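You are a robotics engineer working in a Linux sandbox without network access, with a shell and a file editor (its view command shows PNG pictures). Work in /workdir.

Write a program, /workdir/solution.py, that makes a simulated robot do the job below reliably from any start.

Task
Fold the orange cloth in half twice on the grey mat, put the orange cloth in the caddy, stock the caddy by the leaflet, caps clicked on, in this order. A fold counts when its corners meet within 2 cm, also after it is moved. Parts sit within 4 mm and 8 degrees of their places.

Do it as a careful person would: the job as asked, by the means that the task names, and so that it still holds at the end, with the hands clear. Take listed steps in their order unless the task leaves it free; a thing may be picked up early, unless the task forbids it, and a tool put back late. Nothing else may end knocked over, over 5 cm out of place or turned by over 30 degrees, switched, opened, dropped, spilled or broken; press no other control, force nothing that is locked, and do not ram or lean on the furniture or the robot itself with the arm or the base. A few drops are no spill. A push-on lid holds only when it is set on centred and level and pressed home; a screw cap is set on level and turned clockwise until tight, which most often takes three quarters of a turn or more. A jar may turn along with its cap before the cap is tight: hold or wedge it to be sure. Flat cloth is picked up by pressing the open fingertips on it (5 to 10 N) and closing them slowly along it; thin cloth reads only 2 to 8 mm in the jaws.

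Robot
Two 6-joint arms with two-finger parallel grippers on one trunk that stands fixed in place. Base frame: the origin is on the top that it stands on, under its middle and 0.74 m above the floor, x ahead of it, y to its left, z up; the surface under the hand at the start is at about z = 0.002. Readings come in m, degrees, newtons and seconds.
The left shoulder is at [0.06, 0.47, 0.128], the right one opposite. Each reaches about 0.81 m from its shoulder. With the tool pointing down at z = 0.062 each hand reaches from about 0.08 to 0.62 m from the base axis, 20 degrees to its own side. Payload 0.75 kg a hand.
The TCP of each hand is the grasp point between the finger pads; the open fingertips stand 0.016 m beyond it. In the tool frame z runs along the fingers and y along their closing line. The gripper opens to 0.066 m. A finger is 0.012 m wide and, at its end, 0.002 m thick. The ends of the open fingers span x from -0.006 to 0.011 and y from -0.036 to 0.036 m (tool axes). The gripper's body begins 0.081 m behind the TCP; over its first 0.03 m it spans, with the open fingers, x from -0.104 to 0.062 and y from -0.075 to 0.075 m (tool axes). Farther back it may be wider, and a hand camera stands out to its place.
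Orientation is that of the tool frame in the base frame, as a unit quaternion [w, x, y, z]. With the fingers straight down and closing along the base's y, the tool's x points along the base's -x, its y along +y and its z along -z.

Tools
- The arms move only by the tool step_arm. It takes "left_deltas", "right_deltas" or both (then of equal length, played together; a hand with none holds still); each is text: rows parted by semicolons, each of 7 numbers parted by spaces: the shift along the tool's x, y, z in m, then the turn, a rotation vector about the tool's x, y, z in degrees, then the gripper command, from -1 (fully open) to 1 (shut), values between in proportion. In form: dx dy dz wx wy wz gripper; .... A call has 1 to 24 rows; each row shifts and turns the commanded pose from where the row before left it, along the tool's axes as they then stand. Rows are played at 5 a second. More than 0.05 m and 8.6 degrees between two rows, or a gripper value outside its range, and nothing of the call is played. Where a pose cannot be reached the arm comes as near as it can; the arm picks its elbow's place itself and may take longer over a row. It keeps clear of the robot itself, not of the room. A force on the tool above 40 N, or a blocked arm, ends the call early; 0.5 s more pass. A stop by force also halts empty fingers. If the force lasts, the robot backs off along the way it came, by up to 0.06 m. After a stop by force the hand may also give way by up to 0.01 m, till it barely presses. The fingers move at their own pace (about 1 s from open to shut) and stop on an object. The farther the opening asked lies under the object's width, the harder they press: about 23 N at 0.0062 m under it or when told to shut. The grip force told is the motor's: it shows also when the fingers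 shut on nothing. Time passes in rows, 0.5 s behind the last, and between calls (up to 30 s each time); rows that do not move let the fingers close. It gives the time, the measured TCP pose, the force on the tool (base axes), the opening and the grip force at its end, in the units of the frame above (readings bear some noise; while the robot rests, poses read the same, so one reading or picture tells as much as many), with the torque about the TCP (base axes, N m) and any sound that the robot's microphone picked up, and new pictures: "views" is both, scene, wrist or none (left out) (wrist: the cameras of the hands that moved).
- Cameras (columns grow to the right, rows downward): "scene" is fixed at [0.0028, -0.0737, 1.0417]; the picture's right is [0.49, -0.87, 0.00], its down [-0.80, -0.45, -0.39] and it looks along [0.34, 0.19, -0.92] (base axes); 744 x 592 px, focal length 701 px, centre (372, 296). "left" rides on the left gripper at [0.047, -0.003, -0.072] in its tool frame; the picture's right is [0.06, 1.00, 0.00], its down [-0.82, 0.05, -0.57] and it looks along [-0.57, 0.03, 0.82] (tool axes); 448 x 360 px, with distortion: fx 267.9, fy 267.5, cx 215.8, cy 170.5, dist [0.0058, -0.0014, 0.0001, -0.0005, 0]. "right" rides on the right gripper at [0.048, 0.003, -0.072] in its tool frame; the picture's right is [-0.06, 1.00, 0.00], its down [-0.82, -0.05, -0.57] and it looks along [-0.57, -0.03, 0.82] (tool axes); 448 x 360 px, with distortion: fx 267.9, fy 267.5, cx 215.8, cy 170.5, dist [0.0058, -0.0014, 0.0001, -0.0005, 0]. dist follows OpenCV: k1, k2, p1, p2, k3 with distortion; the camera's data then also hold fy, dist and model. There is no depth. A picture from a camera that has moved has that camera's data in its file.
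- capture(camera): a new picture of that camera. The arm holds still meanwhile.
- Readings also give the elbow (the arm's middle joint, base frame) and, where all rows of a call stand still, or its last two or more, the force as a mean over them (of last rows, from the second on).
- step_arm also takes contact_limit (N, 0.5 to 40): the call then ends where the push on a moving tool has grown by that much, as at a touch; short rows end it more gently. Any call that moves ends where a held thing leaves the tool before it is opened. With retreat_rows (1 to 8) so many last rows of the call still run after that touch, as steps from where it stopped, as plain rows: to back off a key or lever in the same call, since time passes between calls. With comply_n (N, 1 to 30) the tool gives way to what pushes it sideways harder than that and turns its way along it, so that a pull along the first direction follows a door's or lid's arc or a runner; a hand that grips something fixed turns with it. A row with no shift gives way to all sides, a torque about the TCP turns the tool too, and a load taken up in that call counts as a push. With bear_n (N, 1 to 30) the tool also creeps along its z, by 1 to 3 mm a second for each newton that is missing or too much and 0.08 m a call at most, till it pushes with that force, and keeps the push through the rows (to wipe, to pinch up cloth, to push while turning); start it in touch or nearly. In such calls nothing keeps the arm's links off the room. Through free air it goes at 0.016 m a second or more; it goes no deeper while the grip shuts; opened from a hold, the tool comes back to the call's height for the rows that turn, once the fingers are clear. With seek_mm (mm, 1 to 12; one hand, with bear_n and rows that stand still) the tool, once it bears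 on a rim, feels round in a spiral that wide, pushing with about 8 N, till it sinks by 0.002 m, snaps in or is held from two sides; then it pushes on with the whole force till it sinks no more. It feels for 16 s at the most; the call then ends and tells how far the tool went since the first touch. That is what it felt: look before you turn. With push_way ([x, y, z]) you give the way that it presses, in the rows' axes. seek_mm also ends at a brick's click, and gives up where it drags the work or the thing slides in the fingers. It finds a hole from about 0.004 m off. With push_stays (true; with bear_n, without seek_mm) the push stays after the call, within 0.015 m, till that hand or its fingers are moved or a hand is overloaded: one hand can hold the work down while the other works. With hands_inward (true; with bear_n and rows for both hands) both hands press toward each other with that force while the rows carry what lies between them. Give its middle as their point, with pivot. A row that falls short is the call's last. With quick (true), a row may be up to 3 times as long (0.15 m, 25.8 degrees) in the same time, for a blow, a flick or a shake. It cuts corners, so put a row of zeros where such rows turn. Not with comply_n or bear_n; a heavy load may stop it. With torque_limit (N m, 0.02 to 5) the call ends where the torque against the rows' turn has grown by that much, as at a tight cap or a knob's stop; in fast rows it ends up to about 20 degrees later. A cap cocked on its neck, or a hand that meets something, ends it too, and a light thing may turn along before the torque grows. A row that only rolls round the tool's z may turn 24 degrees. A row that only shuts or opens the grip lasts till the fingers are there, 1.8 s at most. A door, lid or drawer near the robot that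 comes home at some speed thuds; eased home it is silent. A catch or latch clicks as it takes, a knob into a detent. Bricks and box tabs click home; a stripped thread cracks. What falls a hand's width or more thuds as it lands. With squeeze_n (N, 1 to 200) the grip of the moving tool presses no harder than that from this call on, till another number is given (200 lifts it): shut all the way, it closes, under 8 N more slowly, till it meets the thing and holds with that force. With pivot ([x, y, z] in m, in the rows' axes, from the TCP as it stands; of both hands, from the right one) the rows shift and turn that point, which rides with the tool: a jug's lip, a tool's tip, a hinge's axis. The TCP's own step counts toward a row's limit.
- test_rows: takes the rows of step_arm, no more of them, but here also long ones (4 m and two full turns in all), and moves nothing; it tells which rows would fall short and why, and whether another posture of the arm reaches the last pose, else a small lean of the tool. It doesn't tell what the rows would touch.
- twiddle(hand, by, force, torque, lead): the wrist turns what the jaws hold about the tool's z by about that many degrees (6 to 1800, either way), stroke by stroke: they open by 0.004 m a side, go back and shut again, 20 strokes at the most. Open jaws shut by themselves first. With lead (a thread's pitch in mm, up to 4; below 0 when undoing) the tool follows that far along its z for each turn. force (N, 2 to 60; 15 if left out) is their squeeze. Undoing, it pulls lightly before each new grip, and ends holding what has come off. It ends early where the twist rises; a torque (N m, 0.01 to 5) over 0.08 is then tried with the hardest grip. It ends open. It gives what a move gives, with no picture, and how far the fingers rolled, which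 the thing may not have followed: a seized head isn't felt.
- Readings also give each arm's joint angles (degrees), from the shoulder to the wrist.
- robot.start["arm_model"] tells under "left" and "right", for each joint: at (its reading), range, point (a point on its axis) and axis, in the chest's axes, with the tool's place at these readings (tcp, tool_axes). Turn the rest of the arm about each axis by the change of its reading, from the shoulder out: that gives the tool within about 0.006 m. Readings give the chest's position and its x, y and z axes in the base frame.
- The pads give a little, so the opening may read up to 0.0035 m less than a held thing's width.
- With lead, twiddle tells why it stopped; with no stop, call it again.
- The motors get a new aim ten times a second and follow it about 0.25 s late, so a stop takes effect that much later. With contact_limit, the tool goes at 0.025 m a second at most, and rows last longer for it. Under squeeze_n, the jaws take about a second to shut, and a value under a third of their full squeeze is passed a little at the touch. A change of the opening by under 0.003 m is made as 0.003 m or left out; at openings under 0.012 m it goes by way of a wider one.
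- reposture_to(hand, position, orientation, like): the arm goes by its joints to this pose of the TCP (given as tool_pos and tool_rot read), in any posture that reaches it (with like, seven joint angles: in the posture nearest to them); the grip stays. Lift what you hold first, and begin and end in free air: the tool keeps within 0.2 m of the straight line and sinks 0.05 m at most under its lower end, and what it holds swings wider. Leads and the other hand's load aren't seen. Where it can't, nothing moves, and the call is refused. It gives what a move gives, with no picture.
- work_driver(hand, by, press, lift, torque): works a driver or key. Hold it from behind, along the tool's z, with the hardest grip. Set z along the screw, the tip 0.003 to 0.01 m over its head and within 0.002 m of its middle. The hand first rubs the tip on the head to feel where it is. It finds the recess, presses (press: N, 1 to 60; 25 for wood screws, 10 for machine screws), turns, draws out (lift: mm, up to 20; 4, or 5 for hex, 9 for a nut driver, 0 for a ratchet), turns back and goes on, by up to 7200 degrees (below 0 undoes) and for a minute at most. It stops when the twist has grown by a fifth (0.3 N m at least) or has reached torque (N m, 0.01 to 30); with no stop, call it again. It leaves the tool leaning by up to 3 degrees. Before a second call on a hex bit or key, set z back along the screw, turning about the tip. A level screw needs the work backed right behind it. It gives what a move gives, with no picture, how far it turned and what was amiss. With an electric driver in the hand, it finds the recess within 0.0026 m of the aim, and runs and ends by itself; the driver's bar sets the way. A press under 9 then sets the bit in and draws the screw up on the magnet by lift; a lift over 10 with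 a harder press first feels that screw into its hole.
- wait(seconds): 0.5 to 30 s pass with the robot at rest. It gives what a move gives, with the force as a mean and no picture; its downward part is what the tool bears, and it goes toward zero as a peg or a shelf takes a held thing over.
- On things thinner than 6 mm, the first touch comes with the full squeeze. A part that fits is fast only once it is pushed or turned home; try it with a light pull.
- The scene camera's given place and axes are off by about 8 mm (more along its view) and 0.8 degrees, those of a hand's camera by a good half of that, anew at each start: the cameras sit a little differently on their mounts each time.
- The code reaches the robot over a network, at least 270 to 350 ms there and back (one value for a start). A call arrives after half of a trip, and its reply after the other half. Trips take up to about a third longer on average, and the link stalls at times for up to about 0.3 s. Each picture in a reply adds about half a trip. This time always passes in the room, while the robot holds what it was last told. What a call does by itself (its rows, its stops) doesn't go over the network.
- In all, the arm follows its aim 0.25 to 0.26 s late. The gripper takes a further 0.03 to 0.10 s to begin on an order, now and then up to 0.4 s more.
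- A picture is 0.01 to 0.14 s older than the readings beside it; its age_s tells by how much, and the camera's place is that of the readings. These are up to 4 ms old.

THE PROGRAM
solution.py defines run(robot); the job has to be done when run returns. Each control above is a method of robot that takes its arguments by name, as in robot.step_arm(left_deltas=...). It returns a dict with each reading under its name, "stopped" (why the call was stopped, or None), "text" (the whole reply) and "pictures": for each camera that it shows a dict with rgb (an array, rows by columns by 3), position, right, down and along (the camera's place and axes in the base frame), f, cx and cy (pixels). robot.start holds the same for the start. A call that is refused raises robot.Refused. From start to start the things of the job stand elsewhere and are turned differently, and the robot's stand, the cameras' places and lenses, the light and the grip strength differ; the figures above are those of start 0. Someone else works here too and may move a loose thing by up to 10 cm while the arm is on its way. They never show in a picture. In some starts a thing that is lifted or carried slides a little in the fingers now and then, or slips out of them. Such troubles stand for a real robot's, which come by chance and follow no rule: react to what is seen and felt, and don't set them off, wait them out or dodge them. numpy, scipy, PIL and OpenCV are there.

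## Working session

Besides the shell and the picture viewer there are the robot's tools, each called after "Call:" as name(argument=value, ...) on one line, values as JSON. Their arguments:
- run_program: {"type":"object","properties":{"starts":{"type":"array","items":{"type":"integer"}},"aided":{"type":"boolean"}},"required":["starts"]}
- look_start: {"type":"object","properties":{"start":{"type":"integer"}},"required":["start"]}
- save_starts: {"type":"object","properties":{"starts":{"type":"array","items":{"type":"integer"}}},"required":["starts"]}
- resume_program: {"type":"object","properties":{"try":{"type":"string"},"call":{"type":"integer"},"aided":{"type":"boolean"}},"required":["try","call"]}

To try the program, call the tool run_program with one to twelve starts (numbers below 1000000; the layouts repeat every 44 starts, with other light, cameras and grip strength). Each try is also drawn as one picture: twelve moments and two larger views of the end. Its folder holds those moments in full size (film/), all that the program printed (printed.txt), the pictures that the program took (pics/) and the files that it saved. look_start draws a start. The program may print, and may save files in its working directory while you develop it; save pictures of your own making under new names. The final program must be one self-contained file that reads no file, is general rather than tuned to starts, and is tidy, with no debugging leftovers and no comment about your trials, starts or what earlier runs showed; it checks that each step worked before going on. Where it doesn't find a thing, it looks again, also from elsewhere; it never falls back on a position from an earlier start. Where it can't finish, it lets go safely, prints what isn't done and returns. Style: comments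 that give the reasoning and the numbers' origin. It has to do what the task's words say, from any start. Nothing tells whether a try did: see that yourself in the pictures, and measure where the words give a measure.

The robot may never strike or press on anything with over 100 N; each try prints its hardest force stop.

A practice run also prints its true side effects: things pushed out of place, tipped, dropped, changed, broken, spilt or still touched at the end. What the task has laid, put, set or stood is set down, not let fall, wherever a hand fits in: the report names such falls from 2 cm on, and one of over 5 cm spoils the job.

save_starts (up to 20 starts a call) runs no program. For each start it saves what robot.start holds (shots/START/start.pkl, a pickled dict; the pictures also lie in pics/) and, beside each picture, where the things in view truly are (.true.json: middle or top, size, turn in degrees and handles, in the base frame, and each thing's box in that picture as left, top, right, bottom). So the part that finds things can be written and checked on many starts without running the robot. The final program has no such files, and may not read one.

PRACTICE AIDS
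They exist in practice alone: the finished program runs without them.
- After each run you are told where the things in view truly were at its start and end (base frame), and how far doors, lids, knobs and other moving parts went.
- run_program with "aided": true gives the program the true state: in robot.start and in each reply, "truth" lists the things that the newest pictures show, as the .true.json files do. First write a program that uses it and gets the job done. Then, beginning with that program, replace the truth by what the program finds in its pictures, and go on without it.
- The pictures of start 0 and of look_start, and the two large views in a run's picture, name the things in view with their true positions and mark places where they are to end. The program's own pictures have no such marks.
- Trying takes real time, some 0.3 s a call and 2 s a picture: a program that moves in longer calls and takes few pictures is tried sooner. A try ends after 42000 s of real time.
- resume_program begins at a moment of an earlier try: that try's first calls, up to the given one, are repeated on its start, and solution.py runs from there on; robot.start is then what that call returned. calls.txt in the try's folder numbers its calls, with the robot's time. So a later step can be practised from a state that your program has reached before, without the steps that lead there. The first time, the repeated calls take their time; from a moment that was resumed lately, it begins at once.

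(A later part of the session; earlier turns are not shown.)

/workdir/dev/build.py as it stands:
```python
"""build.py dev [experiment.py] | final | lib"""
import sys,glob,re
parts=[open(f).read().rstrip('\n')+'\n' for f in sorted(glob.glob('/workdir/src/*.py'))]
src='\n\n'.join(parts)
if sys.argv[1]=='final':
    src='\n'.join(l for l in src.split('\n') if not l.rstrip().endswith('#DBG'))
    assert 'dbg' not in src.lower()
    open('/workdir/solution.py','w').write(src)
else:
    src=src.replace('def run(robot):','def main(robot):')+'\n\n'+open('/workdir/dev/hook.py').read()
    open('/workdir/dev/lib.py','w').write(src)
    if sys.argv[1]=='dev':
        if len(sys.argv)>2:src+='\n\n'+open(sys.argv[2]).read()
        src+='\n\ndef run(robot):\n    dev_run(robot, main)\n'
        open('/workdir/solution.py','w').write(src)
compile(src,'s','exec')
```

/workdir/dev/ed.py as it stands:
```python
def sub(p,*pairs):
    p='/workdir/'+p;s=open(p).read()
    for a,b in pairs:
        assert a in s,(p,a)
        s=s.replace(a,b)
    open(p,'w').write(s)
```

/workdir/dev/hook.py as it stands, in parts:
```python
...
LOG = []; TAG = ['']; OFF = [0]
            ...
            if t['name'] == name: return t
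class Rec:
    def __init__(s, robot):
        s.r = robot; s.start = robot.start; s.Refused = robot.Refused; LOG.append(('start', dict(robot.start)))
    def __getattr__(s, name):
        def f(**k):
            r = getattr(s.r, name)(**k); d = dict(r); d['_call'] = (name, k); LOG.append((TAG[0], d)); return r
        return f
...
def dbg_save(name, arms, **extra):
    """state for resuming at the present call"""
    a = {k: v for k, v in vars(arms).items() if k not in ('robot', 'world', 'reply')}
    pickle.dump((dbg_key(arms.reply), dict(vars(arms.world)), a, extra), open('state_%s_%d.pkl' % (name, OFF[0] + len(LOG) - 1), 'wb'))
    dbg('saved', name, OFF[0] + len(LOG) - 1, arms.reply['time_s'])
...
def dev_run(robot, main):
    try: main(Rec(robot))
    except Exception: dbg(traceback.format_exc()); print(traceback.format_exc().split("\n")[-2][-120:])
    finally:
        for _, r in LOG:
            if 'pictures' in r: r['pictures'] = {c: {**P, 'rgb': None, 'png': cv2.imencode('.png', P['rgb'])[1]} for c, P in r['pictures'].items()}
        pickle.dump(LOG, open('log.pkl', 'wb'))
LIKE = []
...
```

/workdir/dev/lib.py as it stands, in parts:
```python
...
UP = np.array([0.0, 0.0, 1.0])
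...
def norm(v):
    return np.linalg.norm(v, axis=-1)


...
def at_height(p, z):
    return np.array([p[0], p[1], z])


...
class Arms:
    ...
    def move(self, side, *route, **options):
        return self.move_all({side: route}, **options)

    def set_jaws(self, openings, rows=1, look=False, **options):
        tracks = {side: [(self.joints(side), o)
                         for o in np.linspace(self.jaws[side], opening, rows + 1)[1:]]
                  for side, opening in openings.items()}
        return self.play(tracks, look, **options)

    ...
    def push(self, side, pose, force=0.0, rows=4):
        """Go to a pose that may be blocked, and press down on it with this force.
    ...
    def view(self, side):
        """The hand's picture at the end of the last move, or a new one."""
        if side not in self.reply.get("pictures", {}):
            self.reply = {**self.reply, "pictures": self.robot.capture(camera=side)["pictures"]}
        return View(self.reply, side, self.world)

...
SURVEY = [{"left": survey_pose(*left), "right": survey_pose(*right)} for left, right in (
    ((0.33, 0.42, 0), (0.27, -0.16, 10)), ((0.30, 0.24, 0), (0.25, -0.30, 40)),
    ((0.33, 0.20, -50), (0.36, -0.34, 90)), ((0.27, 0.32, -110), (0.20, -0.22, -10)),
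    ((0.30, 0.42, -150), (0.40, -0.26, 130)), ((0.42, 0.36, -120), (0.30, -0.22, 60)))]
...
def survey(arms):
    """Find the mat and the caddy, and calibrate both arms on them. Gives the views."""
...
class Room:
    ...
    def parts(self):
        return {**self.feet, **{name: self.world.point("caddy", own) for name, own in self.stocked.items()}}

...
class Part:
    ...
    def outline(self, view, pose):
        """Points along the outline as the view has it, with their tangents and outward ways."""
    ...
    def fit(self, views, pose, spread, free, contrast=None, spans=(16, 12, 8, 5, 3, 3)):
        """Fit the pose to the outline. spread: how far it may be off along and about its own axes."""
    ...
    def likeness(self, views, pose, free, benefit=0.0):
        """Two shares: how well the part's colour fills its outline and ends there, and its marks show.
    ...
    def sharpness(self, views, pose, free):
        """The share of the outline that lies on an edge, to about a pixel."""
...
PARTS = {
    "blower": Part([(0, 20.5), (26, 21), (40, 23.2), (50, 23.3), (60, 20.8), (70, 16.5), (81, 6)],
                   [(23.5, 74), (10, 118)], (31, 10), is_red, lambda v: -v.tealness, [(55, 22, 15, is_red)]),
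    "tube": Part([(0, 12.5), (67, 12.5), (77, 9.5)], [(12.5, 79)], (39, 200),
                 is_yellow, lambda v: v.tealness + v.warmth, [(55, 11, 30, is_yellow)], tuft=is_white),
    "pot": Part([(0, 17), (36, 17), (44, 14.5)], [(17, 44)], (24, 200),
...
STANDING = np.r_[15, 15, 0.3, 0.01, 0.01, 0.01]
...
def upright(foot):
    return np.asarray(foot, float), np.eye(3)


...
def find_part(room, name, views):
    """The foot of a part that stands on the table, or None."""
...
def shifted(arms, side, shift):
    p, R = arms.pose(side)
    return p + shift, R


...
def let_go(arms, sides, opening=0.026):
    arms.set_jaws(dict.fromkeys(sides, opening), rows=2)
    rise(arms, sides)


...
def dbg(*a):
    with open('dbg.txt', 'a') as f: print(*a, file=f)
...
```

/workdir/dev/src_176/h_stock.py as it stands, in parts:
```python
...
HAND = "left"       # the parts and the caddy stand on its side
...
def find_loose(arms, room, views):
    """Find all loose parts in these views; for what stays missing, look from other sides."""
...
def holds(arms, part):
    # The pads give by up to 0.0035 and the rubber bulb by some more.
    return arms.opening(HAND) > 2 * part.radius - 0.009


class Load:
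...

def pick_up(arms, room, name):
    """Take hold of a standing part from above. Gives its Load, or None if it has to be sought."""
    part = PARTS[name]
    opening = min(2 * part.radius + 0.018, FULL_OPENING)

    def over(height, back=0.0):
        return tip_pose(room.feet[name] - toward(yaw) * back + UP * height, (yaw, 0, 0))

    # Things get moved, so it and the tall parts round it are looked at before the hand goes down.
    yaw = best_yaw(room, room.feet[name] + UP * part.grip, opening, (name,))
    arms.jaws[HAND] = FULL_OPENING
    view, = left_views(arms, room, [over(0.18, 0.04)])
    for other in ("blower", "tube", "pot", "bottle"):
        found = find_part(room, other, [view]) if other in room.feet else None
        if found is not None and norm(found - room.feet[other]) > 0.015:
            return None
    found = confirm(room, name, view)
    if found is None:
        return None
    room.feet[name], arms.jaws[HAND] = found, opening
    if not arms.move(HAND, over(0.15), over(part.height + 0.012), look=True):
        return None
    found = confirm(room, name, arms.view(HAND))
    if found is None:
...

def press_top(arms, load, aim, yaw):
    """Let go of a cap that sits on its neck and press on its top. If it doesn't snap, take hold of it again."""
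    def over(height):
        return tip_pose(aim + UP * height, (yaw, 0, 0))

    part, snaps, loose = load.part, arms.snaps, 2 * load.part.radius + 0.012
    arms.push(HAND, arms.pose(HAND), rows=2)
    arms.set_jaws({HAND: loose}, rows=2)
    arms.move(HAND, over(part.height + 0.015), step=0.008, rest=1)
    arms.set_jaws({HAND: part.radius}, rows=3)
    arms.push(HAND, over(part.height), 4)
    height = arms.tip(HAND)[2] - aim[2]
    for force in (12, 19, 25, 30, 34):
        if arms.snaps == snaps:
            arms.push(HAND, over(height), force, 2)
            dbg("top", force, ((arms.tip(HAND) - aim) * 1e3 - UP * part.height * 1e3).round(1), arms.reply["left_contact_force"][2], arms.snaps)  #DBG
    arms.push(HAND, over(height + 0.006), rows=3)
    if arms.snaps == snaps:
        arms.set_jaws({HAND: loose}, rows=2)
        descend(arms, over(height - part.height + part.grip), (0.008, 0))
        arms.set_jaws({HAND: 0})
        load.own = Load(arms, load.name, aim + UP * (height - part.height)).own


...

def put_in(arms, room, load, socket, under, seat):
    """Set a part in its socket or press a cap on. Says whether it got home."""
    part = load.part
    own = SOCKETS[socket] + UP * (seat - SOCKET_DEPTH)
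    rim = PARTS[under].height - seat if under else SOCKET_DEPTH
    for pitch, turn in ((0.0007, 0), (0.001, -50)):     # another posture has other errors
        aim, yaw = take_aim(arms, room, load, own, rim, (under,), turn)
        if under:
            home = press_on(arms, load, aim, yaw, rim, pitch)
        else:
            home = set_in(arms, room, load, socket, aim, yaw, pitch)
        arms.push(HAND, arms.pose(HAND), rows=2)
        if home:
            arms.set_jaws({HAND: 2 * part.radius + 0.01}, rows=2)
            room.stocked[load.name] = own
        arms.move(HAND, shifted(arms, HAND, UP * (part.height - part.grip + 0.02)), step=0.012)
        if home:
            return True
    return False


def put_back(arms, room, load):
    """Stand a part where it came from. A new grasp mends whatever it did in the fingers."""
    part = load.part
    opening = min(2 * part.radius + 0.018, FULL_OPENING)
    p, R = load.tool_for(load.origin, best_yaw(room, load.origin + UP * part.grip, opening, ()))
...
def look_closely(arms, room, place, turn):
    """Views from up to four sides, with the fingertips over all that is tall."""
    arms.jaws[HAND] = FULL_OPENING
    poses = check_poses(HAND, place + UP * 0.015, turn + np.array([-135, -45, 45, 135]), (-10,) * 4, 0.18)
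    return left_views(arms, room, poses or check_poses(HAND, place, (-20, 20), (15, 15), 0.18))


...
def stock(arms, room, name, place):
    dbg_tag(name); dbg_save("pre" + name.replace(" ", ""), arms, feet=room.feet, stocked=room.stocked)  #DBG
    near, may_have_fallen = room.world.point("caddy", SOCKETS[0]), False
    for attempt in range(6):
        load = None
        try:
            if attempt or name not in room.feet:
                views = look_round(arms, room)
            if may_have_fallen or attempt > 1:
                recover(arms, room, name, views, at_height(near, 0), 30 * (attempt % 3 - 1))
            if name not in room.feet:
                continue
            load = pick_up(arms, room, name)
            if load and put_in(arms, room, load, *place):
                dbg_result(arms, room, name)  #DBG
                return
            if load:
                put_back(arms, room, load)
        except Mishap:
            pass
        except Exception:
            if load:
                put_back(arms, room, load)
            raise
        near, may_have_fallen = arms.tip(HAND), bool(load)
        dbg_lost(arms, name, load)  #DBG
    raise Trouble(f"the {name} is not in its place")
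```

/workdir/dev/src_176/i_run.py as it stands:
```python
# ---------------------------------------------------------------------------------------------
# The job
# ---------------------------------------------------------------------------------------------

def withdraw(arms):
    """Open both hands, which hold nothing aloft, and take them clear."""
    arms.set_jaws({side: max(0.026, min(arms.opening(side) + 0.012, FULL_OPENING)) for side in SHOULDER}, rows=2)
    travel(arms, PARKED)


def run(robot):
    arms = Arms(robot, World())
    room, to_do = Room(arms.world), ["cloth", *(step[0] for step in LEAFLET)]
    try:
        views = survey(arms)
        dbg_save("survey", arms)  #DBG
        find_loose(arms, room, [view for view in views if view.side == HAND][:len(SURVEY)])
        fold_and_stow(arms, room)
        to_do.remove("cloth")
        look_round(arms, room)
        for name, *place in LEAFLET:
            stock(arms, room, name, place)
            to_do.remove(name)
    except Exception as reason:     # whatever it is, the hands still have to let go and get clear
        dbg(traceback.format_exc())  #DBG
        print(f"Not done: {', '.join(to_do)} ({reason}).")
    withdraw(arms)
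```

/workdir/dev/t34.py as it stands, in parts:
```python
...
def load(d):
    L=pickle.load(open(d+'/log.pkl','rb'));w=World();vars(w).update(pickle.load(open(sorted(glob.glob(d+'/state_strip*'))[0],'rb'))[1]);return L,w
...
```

View /workdir/dev/v/a.png

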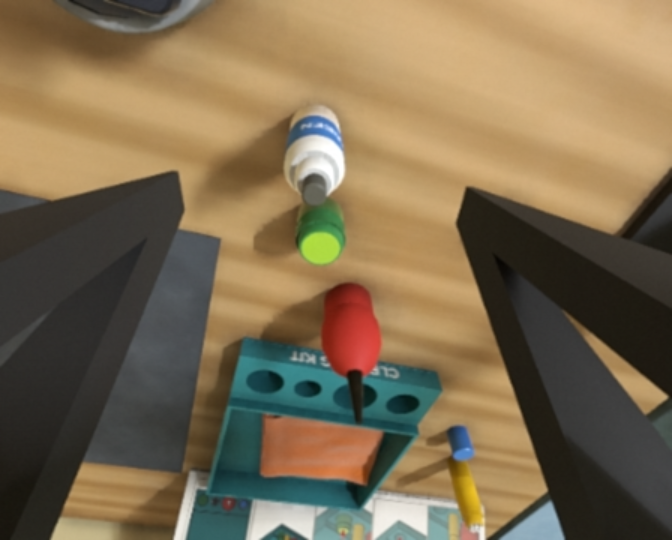

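```bash
cd /workdir; dmesg 2>/dev/null | grep -i -E "oom|killed" | tail -3 | cut -c1-200; tail -3 runs/177_start163/dbg.txt | cut -c1-200; cat runs/177_start163/printed.txt | tail -3; python - <<'E'
import sys;sys.path.insert(0,'dev')
from ed import sub
sub('src/h_stock.py',
('''def pick_up(arms, room, name):
''','''def pick_up(arms, room, name, wary):
'''),
('''        found = find_part(room, other, [view]) if other in room.feet else None
        if found is not None and norm(found - room.feet[other]) > 0.015:
''','''        found = find_part(room, other, [view]) if wary and other in room.feet else None
        if found is not None and norm(found - room.feet[other]) > 0.015 and norm(found - room.feet[name]) < 0.16:
'''),
('''load = pick_up(arms, room, name)''','''load = pick_up(arms, room, name, wary=attempt < 3)'''),
('''def press_top(arms, load, aim, yaw):''','''def let_go(arms, part):
    """Open the jaws round a part that sits in the caddy, and rise clear of it."""
    arms.push(HAND, arms.pose(HAND), rows=2)
    clear = shifted(arms, HAND, UP * (part.height - part.grip + 0.02))
    if part.is_cap:
        # A cap's top edge can cling to a pad and be lifted with it. Sliding down strips it off.
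        arms.set_jaws({HAND: 2 * part.radius + 0.003}, rows=2)
        arms.move(HAND, shifted(arms, HAND, -UP * 0.007), step=0.004)
    arms.set_jaws({HAND: 2 * part.radius + 0.012}, rows=2)
    arms.move(HAND, clear, step=0.01, look=True)


def press_top(arms, load, aim, yaw):'''),
('''    arms.push(HAND, arms.pose(HAND), rows=2)
    arms.set_jaws({HAND: loose}, rows=2)
    arms.move(HAND, over(part.height + 0.015), step=0.008, rest=1)
    arms.set_jaws({HAND: part.radius}, rows=3)
''','''    let_go(arms, part)
    arms.move(HAND, over(part.height + 0.012), step=0.008, rest=1)
    arms.set_jaws({HAND: part.radius}, rows=3)
'''),
('''def put_in(arms, room, load, socket, under, seat):''','''def is_seated(room, name, views):
    """Whether a stocked part shows in its place: by its marks or, as shine can pale those, by its outline."""
    part, free = PARTS[name], [view.free for view in views]
    pose = part.fit(views, upright(room.parts()[name]), STANDING, free, spans=(8, 5, 3, 3))
    dbg("seated", name, round(part.likeness(views, pose, free, 1)[1], 2), round(part.sharpness(views, pose, free), 2))  #DBG
    return part.likeness(views, pose, free, 1)[1] > 0.4 or part.sharpness(views, pose, free) > 0.18


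def put_in(arms, room, load, socket, under, seat):'''),
('''        arms.push(HAND, arms.pose(HAND), rows=2)
        if home:
            arms.set_jaws({HAND: 2 * part.radius + 0.01}, rows=2)
            room.stocked[load.name] = own
        arms.move(HAND, shifted(arms, HAND, UP * (part.height - part.grip + 0.02)), step=0.012)
        if home:
            return True
    return False
''','''        if home:
            break
        arms.push(HAND, arms.pose(HAND), rows=2)
        arms.move(HAND, shifted(arms, HAND, UP * (part.height - part.grip + 0.02)), step=0.012)
    else:
        return False
    let_go(arms, part)
    room.stocked[load.name] = own
    if not (is_seated(room, load.name, [arms.view(HAND)]) or is_seated(room, load.name, look_closely(arms, room, at_height(aim, 0.02), 0))):
        del room.stocked[load.name]
        raise Mishap
    return True
'''))
E
grep -n "loose" src/h_stock.py | sed -n 1,12p; cat src/g_fold.py
```

```text
214  568 r n17 [ 0.2794 -0.441   0.2536] e [ 1.7 -0.2 -0.4 -0.2  0.3 -0.3] F [-2.0, -0.3, -3.0] op 0.066 0.1  
215  572 l n13 [0.3512 0.2681 0.2289] e [ 0.1  0.4 -0.7 -0.3 -0.3  0.3] F [5.6, -3.8, 2.3] op 0.066 0.1  
216  575 l n13 [0.4545 0.273  0.2306] e [-1.2 -0.9 -0.1 -0.   0.5 -0.5] F [-7.5, 4.4, -3.6] op 0.066 0.2  
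45:def find_loose(arms, room, views):
46:    """Find all loose parts in these views; for what stays missing, look from other sides."""
47:    loose = [name for name in PARTS if name not in room.stocked]
48:    note_parts(room, views, loose)
49:    missing = [name for name in loose if name not in room.feet]
59:    return find_loose(arms, room, seek_caddy(arms, room))
283:    part, snaps, loose = load.part, arms.snaps, 2 * load.part.radius + 0.012
295:        arms.set_jaws({HAND: loose}, rows=2)
408:    loose = min(2 * part.radius + 0.014, FULL_OPENING)
418:                + 3000 * max(0, 0.01 - room.clearance(hinged(middle, *angles), loose)))
433:            arms.set_jaws({HAND: loose}, rows=2)
441:        arms.set_jaws({HAND: loose}, rows=4)
# ---------------------------------------------------------------------------------------------
# Spreading and folding
# ---------------------------------------------------------------------------------------------

def spread(arms, room, sheet, handled):
    """Hang the cloth by two neighbouring corners and lay it out, so that it trails as it lay.

    Gives the way that it was laid, 1 for ahead and -1 for back, or 0 if no such corners are in reach.
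    handled: where the last tries pinched it or left its held corners; others are tried first.
    """
    options = []
    for doubt, ends in sheet.hems():
        for (left, right), way in zip(itertools.permutations(ends), (-1, 1)):
            turn = abs(wrap(heading(left[0] - right[0]) - 90))
            again = [sum(norm(corner - p) < 0.03 for p in handled) for corner, _, _ in ends]
            if turn < 100:
                options.append((doubt + turn / 10 + 30 * sum(again) + 150 * min(again), way, {"left": left, "right": right}))
    for doubt, way, corners in sorted((option for option in options if option[0] < 330), key=lambda option: option[0])[:6]:
        # The hem is held a little taut, and laid 0.02 beyond its place, which the tug takes back.
        ends = {side: work_place(room.world) + [way * (SIDE / 2 + 0.02), sign * (SIDE / 2 - 0.007), 0]
                for side, sign in zip(SHOULDER, (1, -1))}
        choices = {side: corner_choices(at_height(p, CLOTH_Z), along, across) for side, (p, along, across) in corners.items()}
        turns = {side: wrap(along - corners[side][1]) for side, along in zip(SHOULDER, (-90, 90))}
        plan = plan_laying(room, choices, PINCH, ends, turns, 90 - 90 * way, glide(SIDE - 0.03, 0.04))
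        if plan:
            dbg_pair(doubt, corners, way)  #DBG
            if take(arms, sheet, plan[0], PINCH):
                lay(arms, plan, 0.034)
                handled[:] = ends.values()
            else:
                handled += [corner for corner, _, _ in corners.values()]
            return way
    return 0


def toss(arms, room, sheet, count):
    """Hang the cloth by one point and draw it out over the mat, which turns other corners up.

    Each time another point and another way are tried first. The left hand, which alone reaches into
    the caddy, gets only half as far across the mat.
    """
    points = [sheet.rim[k] + toward(inward) * 0.03 for _, k, inward in sheet.peaks()[:4]] + [sheet.middle]
    for (side, share), way, p in itertools.product((("right", 1), ("left", 0.5)), np.roll([-60, 70, -90, 40], -count),
                                                   np.roll(points, -count, 0)):
        choices = [(0, at_height(p, CLOTH_Z), (yaw, lean, 0)) for yaw in range(-180, 180, 20) for lean in LEANS]
        end = work_place(room.world) + toward(way) * (SIDE * share - 0.15)
        stops = [(back * share, z) for back, z in glide(SIDE, 0)]
        plan = plan_laying(room, {side: choices}, PINCH, {side: end}, {side: 0}, way, stops)
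        if plan:
            dbg("## toss", side)  #DBG
            travel(arms, PARKED)
            if take(arms, sheet, plan[0], PINCH):
                lay(arms, plan, 0.034)
            return
    raise Trouble("the cloth lies out of reach")


def tug(arms, room, sheet, way):
    """Draw the cloth by two corners ahead (way 1) or back (-1); that unrolls the hem which trails.

    Shut fingertips do it by friction, as a pinch would roll another hem. They also go apart till
    the hem between them is taut. Says whether the corners are in reach.
    """
    frame = sheet.taut().frame(0)
    outward = {"left": 90 - 45 * way, "right": 45 * way - 90}
    corners = {side: sheet.nearest(frame[k] + toward(outward[side]) * 0.02)
               for side, k in zip(SHOULDER, (0, 3) if way > 0 else (1, 2))}
    across = corners["left"] - corners["right"]
    # Friction bends the soft arms toward each other, by 0.016 on the way out and 0.002 on the way back.
    apart = unit(across) * (np.clip(SIDE + 0.005 - norm(across), 0, 0.03) + (0.016 if way > 0 else 0.002)) / 2
    stance = best_stance(room, {side: [(0, at_height(p - toward(outward[side]) * 0.016, CLOTH_Z), (yaw, lean, 0))
                                       for yaw in range(0, 360, 20) for lean in LEANS]
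                                for side, p in corners.items()}, 0, (0, 0.05))
    dbg_plan([stance])  #DBG
    if stance and come_down(arms, sheet, stance, 0):
        # The stroke takes them 0.02 past the work place, which keeps them short of the parts.
        ahead = work_place(room.world)[0] - np.mean([p[0] for p in corners.values()])
        stroke = np.clip(SIDE / 2 + 0.02 + way * ahead, 0.025, 0.065)
        tracks = arms.track({side: [shifted(arms, side, toward(0) * way * stroke + apart * sign)]
                             for side, sign in zip(SHOULDER, (1, -1))}, 0.008)
        arms.play({side: [(arms.joints(side), 0)] * 4 + track + track[-1:] for side, track in tracks.items()}, bear_n=4)
        rise(arms, stance)
    return bool(stance)


def untuck(arms, room, sheet):
    """Roll out a small corner that stays tucked under: it sticks to the mat when the cloth on it is rubbed inward.

    Gives the way that it was rubbed, as spread() does, so that the next tug takes the wave out.
    """
    frame, gaps = sheet.taut().frame(0), sheet.taut().shape(0)[1]
    corner = frame[gaps.argmax()]
    inward = unit(frame.mean(0) - corner)
    tip = at_height(corner + inward * (gaps.max() + 0.007), CLOTH_Z)
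    stance = best_stance(room, {"right": [(0, tip, (yaw, lean, 0)) for yaw in range(0, 360, 20) for lean in LEANS]}, 0, (0, 0.05))
    dbg("## untuck", round(gaps.max() * 1e3), bool(stance))  #DBG
    if stance and come_down(arms, sheet, stance, 0):
        for force in (5, 8):
            rub(arms, "right", stance["right"], 0, force, inward * 0.025)
    return np.sign(inward[0])


def press_corner(arms, room, sheet):
    """Pat the far left corner flat, from the inside outward. It ends at the bottom, where a curl would not show."""
    corner, near, _, right = sheet.taut().frame(0)
    ways = unit(np.array([right, near]) - corner)
    stance = best_stance(room, {"left": [(0, at_height(corner + 0.016 * ways.sum(0), CLOTH_Z), (yaw, lean, 0))
                                         for yaw in range(0, 360, 15) for lean in LEANS]}, 0.012, (0, 0.05))
    if stance:
        travel(arms, {"right": PARKED["right"], **raised(stance, 0.05)})
        for insets in ((0.026, 0.026), (0.01, 0.026), (0.026, 0.01), (0.01, 0.01)):
            rub(arms, "left", (corner + insets @ ways, stance["left"][1]), 0.012, 8)


def strip_places(world):
    """Frames where the strip may be laid, the best first.

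    Both hands have to reach its far end, so it lies as far left as it may: on the mat, and with
    room for a hand's open finger between its crease and the caddy.
    """
    mat = world.pose("mat")[0]
    edge = mat[1] + MAT_HALF[0] - 0.006
    for way, less in sorted(itertools.product((84, 78, 90, 72, 96), np.arange(0, 0.06, 0.008)),
                            key=lambda option: abs(option[0] - 83) + 400 * option[1]):
        length, width = toward(way - 90) * SIDE, toward(way) * (SIDE / 2 + 0.005)
        frame = np.array([width, 0 * width, length, length + width])
        ahead = mat[0] - MAT_HALF[1] + 0.016 - frame[:, 0].min()
        left = min(edge - frame[:, 1].max(), min(0.015, caddy_side(world) - 0.068) - frame[3, 1])
        yield frame + [ahead, left - less, MAT_TOP]


def fold_first(arms, room, sheet):
    """Both ends of the crease to be are pinched, so that the cloth hangs doubled, and it is laid down so."""
    frame = sheet.taut().frame(0)
    # The near half comes to lie on top, and would come out 0.004 too long if pinched at the middle.
    points = {side: (frame[near] + frame[far]) / 2 + unit(frame[near] - frame[far]) * 0.002
              for side, near, far in (("left", 1, 0), ("right", 2, 3))}
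    choices = {}
    for side, other in itertools.permutations(points):
        inward = heading(points[other] - points[side])
        edge = sheet.edge(points[side] + toward(inward) * 0.05, inward + 180)
        choices[side] = edge_choices(at_height(edge, CLOTH_Z), inward)
    line = choices["left"][0][1] - choices["right"][0][1]
    for strip in strip_places(room.world):
        along, across = strip_axes(strip)
        if not all(plan_second(room, strip + [0.004, off, 0]) for off in (0.006, -0.006)):
            continue
        turn = wrap(heading(along) - heading(line))
        middle = (strip[0] + strip[3]) / 2 - across * 0.015     # the crease falls beyond the fingers
        ends = {side: middle + sign * along * norm(line) / 2 for side, sign in zip(SHOULDER, (1, -1))}
        plan = plan_laying(room, choices, PINCH, ends, dict.fromkeys(SHOULDER, turn), heading(across), glide(SIDE / 2, 0.05))
        if plan:
            dbg("## way", round(heading(across)), (strip[[0, 3], :2] * 1e3).round().astype(int).tolist())  #DBG
            if take(arms, sheet, plan[0], PINCH, at_hems=True):
                lay(arms, plan)
            return
    raise Trouble("there is no room to fold the cloth")


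# The hands stop short of the near end by as much cloth as lies in and round their fingers.
SHORT = {"left": 0.048, "right": 0.034}
WALL_INSET = 0.009      # the wall's foot lies inside the diagonal by about the radius of its bend
CLAMP = 0.06            # jaws wide enough to come down on both sides of a wall that sags
FIRM_HOLD = 0.00215     # the jaws read 0.002 or less if they have only the rim of the lower layer
CLAMP_Z = 0.016         # low enough to catch the lower layer, and clear of the two that stay on the mat


def strip_axes(frame):
    """Along the strip toward the robot, and across it from the hems to the crease."""
    near_crease, near_hems, far_hems, far_crease = frame
    return unit(near_hems - far_hems + near_crease - far_crease), unit(near_crease - near_hems + far_crease - far_hems)


def inner_finger(place):
    """Where the left hand's nip holds the upper layer."""
    tip, (yaw, _, _) = place
    return tip + toward(yaw - 90) * NIP / 2


def plan_page(room, frame, nipped):
    """Routes on which the hands turn the strip's far half over like a page, or None.

    The right one banks, so that what it holds is nearly turned over, and the left one tilts away
    from it as the parts leave room. The stops follow an arc whose radius is half the strip's length.
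    """
    def usable(side, pose):
        return reachable(side, *pose) and room.clearance(pose, 0.04) > 0.012

    def beside(other, back, z, ahead):
        tip = at_height(frame[0] - across * 0.012 - along * (back + (inner_finger(nipped) - frame[3]) @ along - 0.01), z)
        ahead += max(0, nipped[1][1] - 30)    # righted by more, the hand would curl the flap's end back
        tilts = sorted(itertools.product(range(0, 41, 8), range(2, 45, 8)), key=lambda t: t[0] + abs(t[1] - 35))
        poses = (tip_pose(tip, (heading(-along), ahead - less, -tilt)) for less, tilt in tilts)
        return next((pose for pose in poses if usable("left", pose) and hands_gap({"left": pose, "right": other}) > 0.012), None)

    along, across = strip_axes(frame)
    for bank, lean in ((40, 0), (36, 5), (30, 10)):
        right = [tip_pose(at_height(frame[1] + across * 0.015 - along * back, z), (heading(across), lean + more, -bank * share))
                 for back, z, more, share in ((0.21, 0.06, 28, -0.25), (0.16, 0.088, 24, 0), (0.115, 0.085, 18, 0.35),
                                              (0.07, 0.055, 6, 0.85), (SHORT["right"] + 0.005, 0.03, 0, 1),
                                              (SHORT["right"], 0.016, 0, 1))]
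        if all(usable("right", pose) for pose in right):
            left = [beside(other, *stop) for other, stop in zip(right, (
                (0.185, 0.074, 15), (0.15, 0.083, 8), (0.11, 0.08, 0), (0.07, 0.054, -4),
                (SHORT["left"] + 0.005, 0.031, -5), (SHORT["left"], 0.02, -5)))]
            if all(left):
                return {"left": left, "right": right}
    return None


def clamp_angles(frame):
    """The right hand's angles at the wall, or None. Each degree off the diagonal gains it 0.002 of reach."""
    diagonal = unit(sum(strip_axes(frame)))
    options = ((heading(diagonal) - off, 35, 10) for off in (0, 3, 6, 9, 12))
    return next((angles for angles in options
                 if reachable("right", *tip_pose(frame[2] + diagonal * 0.03, angles), margin=3)), None)


def plan_second(room, frame):
    """The left hand's stance at the far end of the crease, and the routes of plan_page(); or None."""
    along, across = strip_axes(frame)
    # The crease is a loop about 0.01 high, which the views from the hems' side show 0.004 too far out.
    choices = [(2 * off + 1000 * inset + 2 * abs(bank - 15), frame[3] + along * inset - across * 0.004, (heading(-along) - off, lean, -bank))
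               for inset in (0.014, 0.022) for off in (0, 10, 20, 30) for lean in range(0, 46, 5) for bank in (0, 5, 10, 15)]
    stance = best_stance(room, {"left": choices}, NIP, (0, 0.05))
    page = stance and clamp_angles(frame) and plan_page(room, frame, stance["left"])
    dbg_second(stance, page)  #DBG
    return page and (stance, page)


def crease_shift(frame, view, tip):
    """The shift that puts the nip's middle 0.003 outside the crease, as a close view has it.

    From 0.008 outside it misses; inside, the outer finger sweeps one layer over the other.
    """
    (along, across), outward = strip_axes(frame), np.arange(-0.011, 0.007, 0.0005)
    points = at_height(tip, 0.006) + np.linspace(-0.006, 0.006, 5)[:, None, None] * along + outward[:, None] * across
    cloth = sample(view.orange(), view.pixels(points), 0, False) > 0
    dbg("crease", (np.where(cloth, outward, outward[0]).max(1) * 1e3).round(1).tolist())  #DBG
    return across * (np.median(np.where(cloth, outward, outward[0]).max(1)) + 0.003)


def wall_route(frame, stance, turned):
    """The left hand's arc about the diagonal from the far hems' corner, till the cloth stands upright."""
    along, across = strip_axes(frame)
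    diagonal, outward = unit(along + across), unit(across - along)
    tip = inner_finger(stance) + along * 0.005
    foot = frame[2] + diagonal * ((tip - frame[2]) @ diagonal) - outward * WALL_INSET
    radius = (tip - foot) @ outward - 0.008     # the cloth bends round rather than sharply
    route = [tip_pose(at_height(tip, 0.018), stance[1])]
    for angle, (_, R) in zip(np.radians(np.linspace(25, 89, 5)), between("left", route[0], turned, np.linspace(0.2, 1, 5))):
        route.append((foot + radius * (outward * np.cos(angle) + UP * np.sin(angle)) - R @ TIP, R))
    return route


def clamp_wall(arms, frame):
    """Lower the right hand's jaws round the wall near its foot, and shut them. Says whether they hold two layers.

    They bank, so that the outer finger gets under a lower layer that has hardly risen, and the
    inner one stays off what lies on the mat, which it would drag along.
    """
    along, across = strip_axes(frame)
    diagonal, foot = unit(along + across), frame[2] + unit(along - across) * WALL_INSET
    for inset in (0.03, 0.038):     # farther along the diagonal, the wall is higher
        outside, stance = ({"right": (foot + diagonal * way, clamp_angles(frame))} for way in (0.006, inset))
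        arms.jaws["right"] = CLAMP
        arms.move("right", drawn_in("right", raised(outside, 0.07)["right"], 28), rest=1)
        arms.move("right", raised(stance, CLAMP_Z + 0.014)["right"], step=0.01, rest=1)
        arms.settle(raised(stance, CLAMP_Z + 0.008), 0.002, 2)
        arms.move("right", raised(stance, CLAMP_Z)["right"], rest=1)
        dbg_snap(arms, "down"); dbg_rel(arms, "down")  #DBG
        shut_shifting(arms, "right", unit(along - across) * 0.007)
        dbg("pinch", arms.opening("left"), arms.opening("right")); dbg_rel(arms, "shut")  #DBG
        if arms.opening("right") > FIRM_HOLD:
            return True
        arms.set_jaws({"right": CLAMP}, rows=2)
    rise(arms, ["right"], 0.15)
    return False


def fold_second(arms, room, sheet):
    """A pinch takes only the layer on top. So the left hand lifts the far end by the crease, till it
    stands like a wall along a diagonal; there the right hand can take both layers by their faces."""
    frame = sheet.frame(FOLD_WAY) + UP * MAT_TOP
    along, across = strip_axes(frame)
    dbg_rel(arms, "start", heading(across))  #DBG
    plan = plan_second(room, frame)
    if not plan:
        raise Trouble("the strip lies out of reach")
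    stance, page = plan
    dbg_plan([stance])  #DBG
    arms.jaws["right"] = CLAMP
    travel(arms, {"right": aloft("right", tip_pose(frame[2], (heading(along + across), 35, 0)))})
    stance = come_down(arms, sheet, stance, NIP, 0.007, functools.partial(crease_shift, frame))
    if not stance:
        return
    dbg_more(arms, "astride", "left")  #DBG
    if not nip(arms, "left", toward(stance["left"][1][0] - 90)):
        return let_go(arms, stance)
    dbg_more(arms, "nipped", "left")  #DBG
    wall = wall_route(frame, stance["left"], page["left"][0])
    arms.move("left", wall[0], rest=1)
    arms.move("left", *wall[1:], step=0.01, rest=1)
    dbg_more(arms, "wall", "left")  #DBG
    if not (holds_cloth(arms, "left") and clamp_wall(arms, frame)):
        arms.move("left", *wall[-2::-1], step=0.01)
        return let_go(arms, stance)
    arms.move_all({side: route[:-1] for side, route in page.items()}, step=0.012, rest=1)
    arms.move_all({side: route[-1:] for side, route in page.items()}, step=0.006, rest=1)
    dbg_rel(arms, "low"); dbg_snap(arms, "low"); dbg("pinch", [arms.opening(s) for s in SHOULDER], arms.tip("right")[2].round(4))  #DBG

    dbg_more(arms, "low", "left")  #DBG
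    # The flap's end stands up in the left hand. That lets go first, so that the end can't topple back.
    arms.set_jaws({"left": NIP}, rows=2)
    rise(arms, ["left"], 0.12)
    dbg_snap(arms, "one")  #DBG
    # Half-open jaws would drag the flap along. They open wide, with the lower finger staying where it is.
    arms.set_jaws({"right": 0.012})
    track = arms.track({"right": [shifted(arms, "right", unit(UP - along) * 0.013)]}, 0.0045)["right"]
    arms.play({"right": [(joints, opening) for (joints, _), opening in zip(track + track[-1:], np.linspace(0.012, 0.04, len(track) + 1))]})
    dbg_more(arms, "o40", "left")  #DBG
    arms.move("right", *(shifted(arms, "right", along * way + UP * z) for way, z in ((0.03, 0), (0.035, 0.03), (0.02, 0.06))), step=0.01)
    dbg_rel(arms, "laid")  #DBG
    square_up(arms, room, sheet.edge(frame[1] + across * 0.02 - along * 0.03, heading(along)) - across * 0.02, along, across)


def end_edges(view, corner, along, across):
    """How far the outline and the top layer lie back from the strip's near corner, beside the hems.

    Seen aslant from that end, a layer's edge is a step from the shade under it to its lit top. The
    top layer's is the farthest, and lies about 0.012 high; the outline lies 0.005 high.
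    """
    inward, back = np.arange(-0.02, 0.04, 0.001), np.arange(-0.022, 0.045, 0.0005)
    pixels = view.pixels(at_height(corner, 0.012) + inward[:, None, None] * across - back[:, None] * along)
    cloth = ndimage.binary_fill_holes(sample(view.orange(), pixels, 0, False) > 0)
    rows = np.argmax(cloth[:, back > 0.02].mean(1) > 0.9) + np.arange(5, 20)
    if rows[-1] >= len(inward):
        raise Trouble("the second fold has no corner")
    light, cloth, pixels = ndimage.gaussian_filter(sample(view.light, pixels), (1, 0.5))[rows], cloth[rows], pixels[rows]
    steps = (light[:, 3:] - light[:, :-3] > 0.18) & cloth[:, 3:]
    outline = np.median((corner - view.on_plane(pixels[np.arange(len(rows)), cloth.argmax(1)], 0.005)) @ along)
    return outline, max(outline, np.median(np.where(steps, back[:-3], -np.inf).max(1)))


def square_up(arms, room, corner, along, across):
    """Pat the flap's corner down, and draw the flap on till its two layers lie evenly about those under it.

    Letting go scatters it by 0.006, and cloth can only be pulled; that is why it was laid short.
    """
    travel(arms, {"left": PARKED["left"]})
    rub(arms, "right", (corner + unit(across - along) * 0.018, (heading(across - along), 0, 0)), 0.016, 5)
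    dbg_rel(arms, "patted")  #DBG
    poses = (looking_at(corner + (across - along) * 0.009, heading(-along) + turn, 10, 0.045) for turn in (0, 15, 30, 45))
    pose = next((pose for pose in poses if reachable("right", *pose) and room.clearance(pose, FULL_OPENING) > 0.012), None)
    if not pose:
        raise Trouble("the second fold cannot be seen")
    for strokes_left in range(4, -1, -1):
        arms.jaws["right"] = FULL_OPENING
        outline, top = end_edges(*arms.look({"right": pose}), corner, along, across)
        lack = (outline + top) / 2 - 0.003
        dbg("pinch edges %.1f %.1f" % (outline * 1e3, top * 1e3)); dbg_snap(arms, "edges")  #DBG
        if lack < 0.001 or not strokes_left:
            break
        # The soft arm's first 0.003 go into taking up the friction.
        place = corner + across * 0.026 - along * (top + 0.022), (heading(across) - 45, 0, 0)
        rub(arms, "right", place, 0, 2, along * (1.3 * lack + 0.003))
        dbg_rel(arms, "stroked")  #DBG
    if top - outline > 0.019:
        raise Trouble("the corners of the second fold do not meet")


FURROWS = 700       # a smooth packet shows up to 500 square mm of dark lines, a tangled one 800 and more


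def flaws(sheet, way, length, width):
    """How far the sides are off a rectangle's, and how far its corners lie off the outline."""
    sides, gaps = sheet.shape(way)
    return sides - [length, width, length, width], gaps


def is_flat(sheet, slack=0.005, nick=0.0):
    # The bridged outline reads 0.005 large, and its corners lie up to 0.006 beyond the cloth's.
    sides, gaps = flaws(sheet.taut(), 0, SIDE + 0.005, SIDE + 0.005)
    return sheet.area > 0.99 - 2 * slack and max(*np.abs(sides), *gaps - nick) < 0.009 + slack


def is_strip(sheet):
    sides, gaps = flaws(sheet, FOLD_WAY, SIDE / 2 + 0.003, SIDE)
    # A wave in the hidden layer draws its end in; smooth strips taper by 0.011 at most.
    return (0.48 < sheet.area < 0.57 and np.abs(sides - [0, 0.004, 0, 0.004]).max() < 0.018 and gaps.max() < 0.017
            and abs(sides[0] - sides[2]) < 0.015)


def is_packet(sheet):
    sides, gaps = flaws(sheet, FOLD_WAY, SIDE / 2, SIDE / 2)
    # A tangled flap draws the second crease in, and layers that lie askew leave a notch at the free corner.
    return (0.252 < sheet.area < 0.3 and np.abs(sides).max() < 0.022 and gaps.max() < 0.014 and gaps[1] < 0.011
            and sheet.furrows() < FURROWS)


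def flatten(arms, room, count):
    """Spread and tug the cloth till it lies flat and square. Gives it as it then lies."""
    way, areas, handled, nicked, pressed = 0, [], [], itertools.cycle((False, True)), False
    for rounds in range(30):
        sheet = look_at_cloth(arms)
        dbg_look(arms, sheet, 0)  #DBG
        if pressed and is_flat(sheet):
            return sheet
        # Each spreading adds creases, so the demands ease as the rounds go by.
        pressed = is_flat(sheet, min(0.0004 * rounds, 0.005))
        if pressed:
            press_corner(arms, room, sheet)
            continue
        # Tugs go to and fro, the first against the way it was laid, as long as two of them gain anything.
        areas.append(sheet.area)
        if way and sheet.area > 0.86 and (len(areas) < 4 or len(areas) < 6 and areas[-1] > areas[-3] + 0.015):
            way = -way
            if tug(arms, room, sheet, way):
                continue
        # A cut corner mostly comes out with one more spreading.
        stubborn = is_flat(sheet, nick=0.008) and next(nicked)
        way, areas = untuck(arms, room, sheet) if stubborn else spread(arms, room, sheet, handled), []
        if not way:
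            toss(arms, room, sheet, next(count))
    raise Trouble("the cloth could not be spread")


def is_stowed(sheet, world):
    """Whether it lies within the tray's walls, still smooth and about a quarter of the cloth in size."""
    beyond = np.abs(world.own("caddy", sheet.rim) - TRAY_MIDDLE)[:, :2] - TRAY_HALF
    dbg("beyond", beyond.max(0))  #DBG
    return beyond.max() < 0.02 and 0.19 < sheet.area < 0.31 and sheet.furrows() < FURROWS


DRAW_Z = 0.06       # the corner is drawn this high: over the tray's wall, with the rest still trailing


def stow(arms, room, sheet):
    """Draw the packet over the tray's wall by the corner where both creases meet.

    Hung up it would curl into a cone, in which the layers part; trailing low they keep together.
    It meets the wall corner first, so that its sides ride up, and swings in line inside the tray.
    """
    _, free, _, closed = sheet.frame(FOLD_WAY)
    trail, tray = heading(closed - free), room.world.point("caddy", TRAY_MIDDLE)
    inward = 90 + wrap(heading(room.world.pose("caddy")[1][:, 0]), 90)
    # The inner finger stands on four layers. Banked, the outer one still reaches the mat and takes them all.
    # Turned off the diagonal, it takes a poorer hold but needs less room beside the caddy.
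    choices = [(5 * abs(off), at_height(closed - toward(trail) * 0.018, MAT_TOP), (trail + off + 90 * flip, lean, 9 * flip))
               for flip in (1, -1) for off in (0, -9, -18, -27, -36) for lean in LEANS]
    stops = [at_height(closed - toward(trail) * 0.03, DRAW_Z)]
    # The path crosses the tray 8 degrees past its diagonal, as the packet lags, and ends in its far corner.
    stops += [at_height(tray + rot_z(inward - 37) @ [ahead, left, 0], z) for ahead, left, z in (
        (-0.13, 0, DRAW_Z), (-0.06, 0.003, DRAW_Z), (0, 0.006, 0.055), (0.045, 0.009, 0.04), (0.08, 0.011, 0.016))]
    for stance in good_stances(room, {"left": choices}, WIDE_NIP, (0, 0.05)):
        plan, lag = [stance], trail
        for before, tip in zip([stops[0], *stops], stops):
            # The wrist follows the packet, which swings in like a trailer on a bar of 0.12.
            step = at_height(tip - before, 0)
            lag += wrap(heading(step) - lag) * (1 - np.exp(-norm(step) / 0.12))
            plan.append(plan[-1] and carried(room, plan[-1], {"left": tip}, {"left": stance["left"][1][0] + lag - trail}))
        dbg_plan(plan)  #DBG
        if plan[-1]:
            break
    else:
        raise Trouble("there is no way to draw the cloth into the caddy")
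    travel(arms, {"right": PARKED["right"]})
    if come_down(arms, sheet, stance, WIDE_NIP, 0.009):
        yaw, _, bank = stance["left"][1]
        if nip(arms, "left", toward(yaw + 90 * np.sign(bank)), 5):
            dbg("pinch", arms.opening("left"))  #DBG
            for place in plan[1:]:
                arms.move("left", tip_pose(*place["left"]), step=0.01)
                dbg_trail(arms)  #DBG
        let_go(arms, stance)


def carry_out(arms, room, sheet, step, ready, done):
    """Take a step, again if it left the cloth as it was. Gives the cloth as it then lies."""
    for _ in range(3):
        step(arms, room, sheet)
        sheet = look_at_cloth(arms, step is stow)
        dbg_look(arms, sheet, [fold_first, fold_second, stow].index(step) + 1)  #DBG
        if done(sheet):
            return sheet
        if not ready(sheet):
            break
    raise Trouble("the cloth does not lie as it should")


def fold_and_stow(arms, room):
    """Each step starts from what a look finds; after a poor one the cloth is spread out again."""
    count = itertools.count()
    for tries_left in range(4, -1, -1):
        sheet = flatten(arms, room, count)
        try:
            sheet = carry_out(arms, room, sheet, fold_first, is_flat, is_strip)
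            sheet = carry_out(arms, room, sheet, fold_second, is_strip, is_packet)
            return carry_out(arms, room, sheet, stow, is_packet, lambda stowed: is_stowed(stowed, room.world))
        except Trouble as reason:
            dbg("## STOP", reason)  #DBG
            if not tries_left:
                raise
            toss(arms, room, look_at_cloth(arms), next(count))
```

```bash
cd /workdir; python - <<'E'
import sys;sys.path.insert(0,'dev')
from ed import sub
sub('src/h_stock.py',('def let_go(arms, part):','def release(arms, part):'),
('''    let_go(arms, part)
    arms.move(HAND, over''','''    release(arms, part)
    arms.move(HAND, over'''),('''    let_go(arms, part)
    room.stocked''','''    release(arms, part)
    room.stocked'''),('''    if part.is_cap:
        # A cap's top''','''    if part.is_cap and holds(arms, part):
        # A cap's top'''),('2 * part.radius + 0.003}','2 * part.radius + 0.004}'),
('''    if not (is_seated(room, load.name, [arms.view(HAND)]) or is_seated(room, load.name, look_closely(arms, room, at_height(aim, 0.02), 0))):
''','''    if not (is_seated(room, load.name, [arms.view(HAND)])
            or is_seated(room, load.name, look_closely(arms, room, at_height(aim, 0.02), 0))):
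'''))
sub('src/i_run.py',('''        views = survey(arms)
        dbg_save("survey", arms)  #DBG
        find_loose(arms, room, [view for view in views if view.side == HAND][:len(SURVEY)])
''','''        find_loose(arms, room, [view for view in survey(arms) if view.side == HAND][:len(SURVEY)])
        dbg_save("survey", arms)  #DBG
'''))
sub('dev/hook.py',("d = dict(r); d['_call'] = (name, k);","d = packed(r); d['_call'] = (name, k);"),("LOG.append(('start', dict(robot.start)))","LOG.append(('start', packed(robot.start)))"),
('''        for _, r in LOG:
            if 'pictures' in r: r['pictures'] = {c: {**P, 'rgb': None, 'png': cv2.imencode('.png', P['rgb'])[1]} for c, P in r['pictures'].items()}
''',''),('class Rec:','''def packed(r):
    d = dict(r)
    if 'pictures' in r: d['pictures'] = {c: {**P, 'rgb': None, 'png': cv2.imencode('.png', P['rgb'], [cv2.IMWRITE_PNG_COMPRESSION, 1])[1]} for c, P in r['pictures'].items()}
    return d
class Rec:'''))
E
python dev/build.py lib; cat dev/c.sh; cat dev/r.py | head -30; bash dev/c.sh 177 | cut -c1-260 | head -70
```

```text
# c.sh run : one line per start
for d in /workdir/runs/$1*; do echo -n "${d##*_start}: "; grep -h '^sheet\|^## \(pair\|toss\|MISS\|GONE\|STOP\|GAP\|BEND\)\|Trouble:\|Error' $d/dbg.txt | sed 's/^## //; s/^sheet \(.\)[a-z]* \([0-9.]*\) .*\] \(MIS \([0-9]*\)\)\? unseen.*/\1\2(\4)/; s/()//; s/\([a-z]\)0\./\1./; s/pair /P/' | cut -c1-60 | tr '\n' ' '; echo; done
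"""r.py run : offsets of the layers, stroke by stroke"""
import glob,re,sys,numpy as np,ast
for d in sorted(glob.glob('/workdir/runs/%s*'%sys.argv[1])):
    out=[]
    for l in open(d+'/dbg.txt'):
        w=l.split()
        if l.startswith('rel'):
            r=np.array(ast.literal_eval(l[l.index('[['):l.index(']]')+2]));f=lambda a:','.join(map(str,a[:2]))
            if w[1] in('start','far','near','mid','nipped','wall','shut'):out.append('%s:%s|%s'%(w[1][:2],f(r[0]-r[1]),f(r[3]-r[2]) if w[1] not in('nipped','wall','shut') else ''))
            elif w[1] in('laid','patted','stroked'):out.append('%s:%s/%s'%(w[1][0].upper(),f(r[0]-r[2]),f(r[1]-r[2])))
        k=re.match(r'pinch (0\.\d+) (-?0\.\d+)$',l)
        if k:out.append('c%.1f/%.1f'%(float(k[1])*1e3,float(k[2])*1e3))
        k=re.match(r'sheet (strip|packet|tray) (\S+) (\[.*\]) MIS (\d+).*fur (\d+)',l)
        if k:out.append('\n   %s %s %s M%s f%s'%(k[1][0].upper(),k[2][1:],k[3].replace(' ',''),k[4],k[5]))
        if l.startswith(('## STOP','## MISS','## GONE')):out.append(l[3:30].strip())
    print(d.split('start')[-1]+':',' '.join(out).strip())
145: l.277 P200b x-2 l.507 P152f 3-2 l.927 l1.003 l1.009 l1.006 s.534(10) p.274(18) t.264(13) 
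146: l.403 P150f 3-2 l.940 l1.008 l1.008 s.534(12) p.261(54) STOP the cloth does not lie as it should toss right l.358 P224f 2-x l.334 toss right l.355 P162b 0-1 l.942 l.985 l.987 l.988 s.525(7) p.249(42) STOP the cloth does not lie as it should toss right l.2
147: l.415 P153b 3-0 l.844 P168b 2-3 l.936 l1.009 l1.008 s.539(8) p.517(278) p.272(14) t.269(17) 
148: l.406 P169f 3-2 l.938 l1.014 l1.021 l1.020 s.532(9) p.277(12) t.271(25) 
150: l.413 P147b 3-0 l.939 l1.008 l1.012 l1.011 s.539(14) p.277(14) t.257(16) 
151: l.393 P161f x-2 MISS [0.0, 0.0019] l.393 P175b 3-0 l.959 l1.003 l1.017 l1.021 l1.019 s.532(9) STOP the corners of the second fold do not meet toss right l.352 P110b 2-1 l.544 P195b 2-1 l.583 P126b 3-2 l.907 l.999 l.997 s.526(16) p.261(17) t.257(15) 
152: l.250 P240f 3-2 l.875 l.950 l.962 l.989 l.989 s.545(20) STOP the cloth does not lie as it should toss right l.357 P219b 1-0 l.546 P236f 2-1~ MISS [0.0, 0.0016] l.535 P227f 2-x l.492 P147b x-0 l.347 toss right l.295 P249b 2~-x l.291 P284b x-x l.385 P277b x
157: l.413 P132b 3-0 l.899 l1.010 l1.013 l1.009 l1.008 s.524(13) p.268(11) t.260(12) 
159: l.330 P176f 3-2 l.518 P240f 3-2~ l.548 P172b 0-1~ l.911 l.961 l.993 l.994 s.538(9) p.284(19) t.264(7) 
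160: l.297 P128f 3-2 l.934 l1.012 l1.012 s.538(11) p.266(9) t.261(9) <run_path>.Trouble: the bottle is not in its place 
162: l.350 P224f 3-2~ l.968 l1.003 l1.002 l1.002 s.533(7) p.271(11) t.262(12) BEND left 90.3 BEND left 90.0 BEND left 90.3 BEND left 90.5 BEND left 90.3 
163: l.369 P185f 3-2 l.897 l.989 l.979 l1.015 l1.015 s.533(12) p.267(7) 
```

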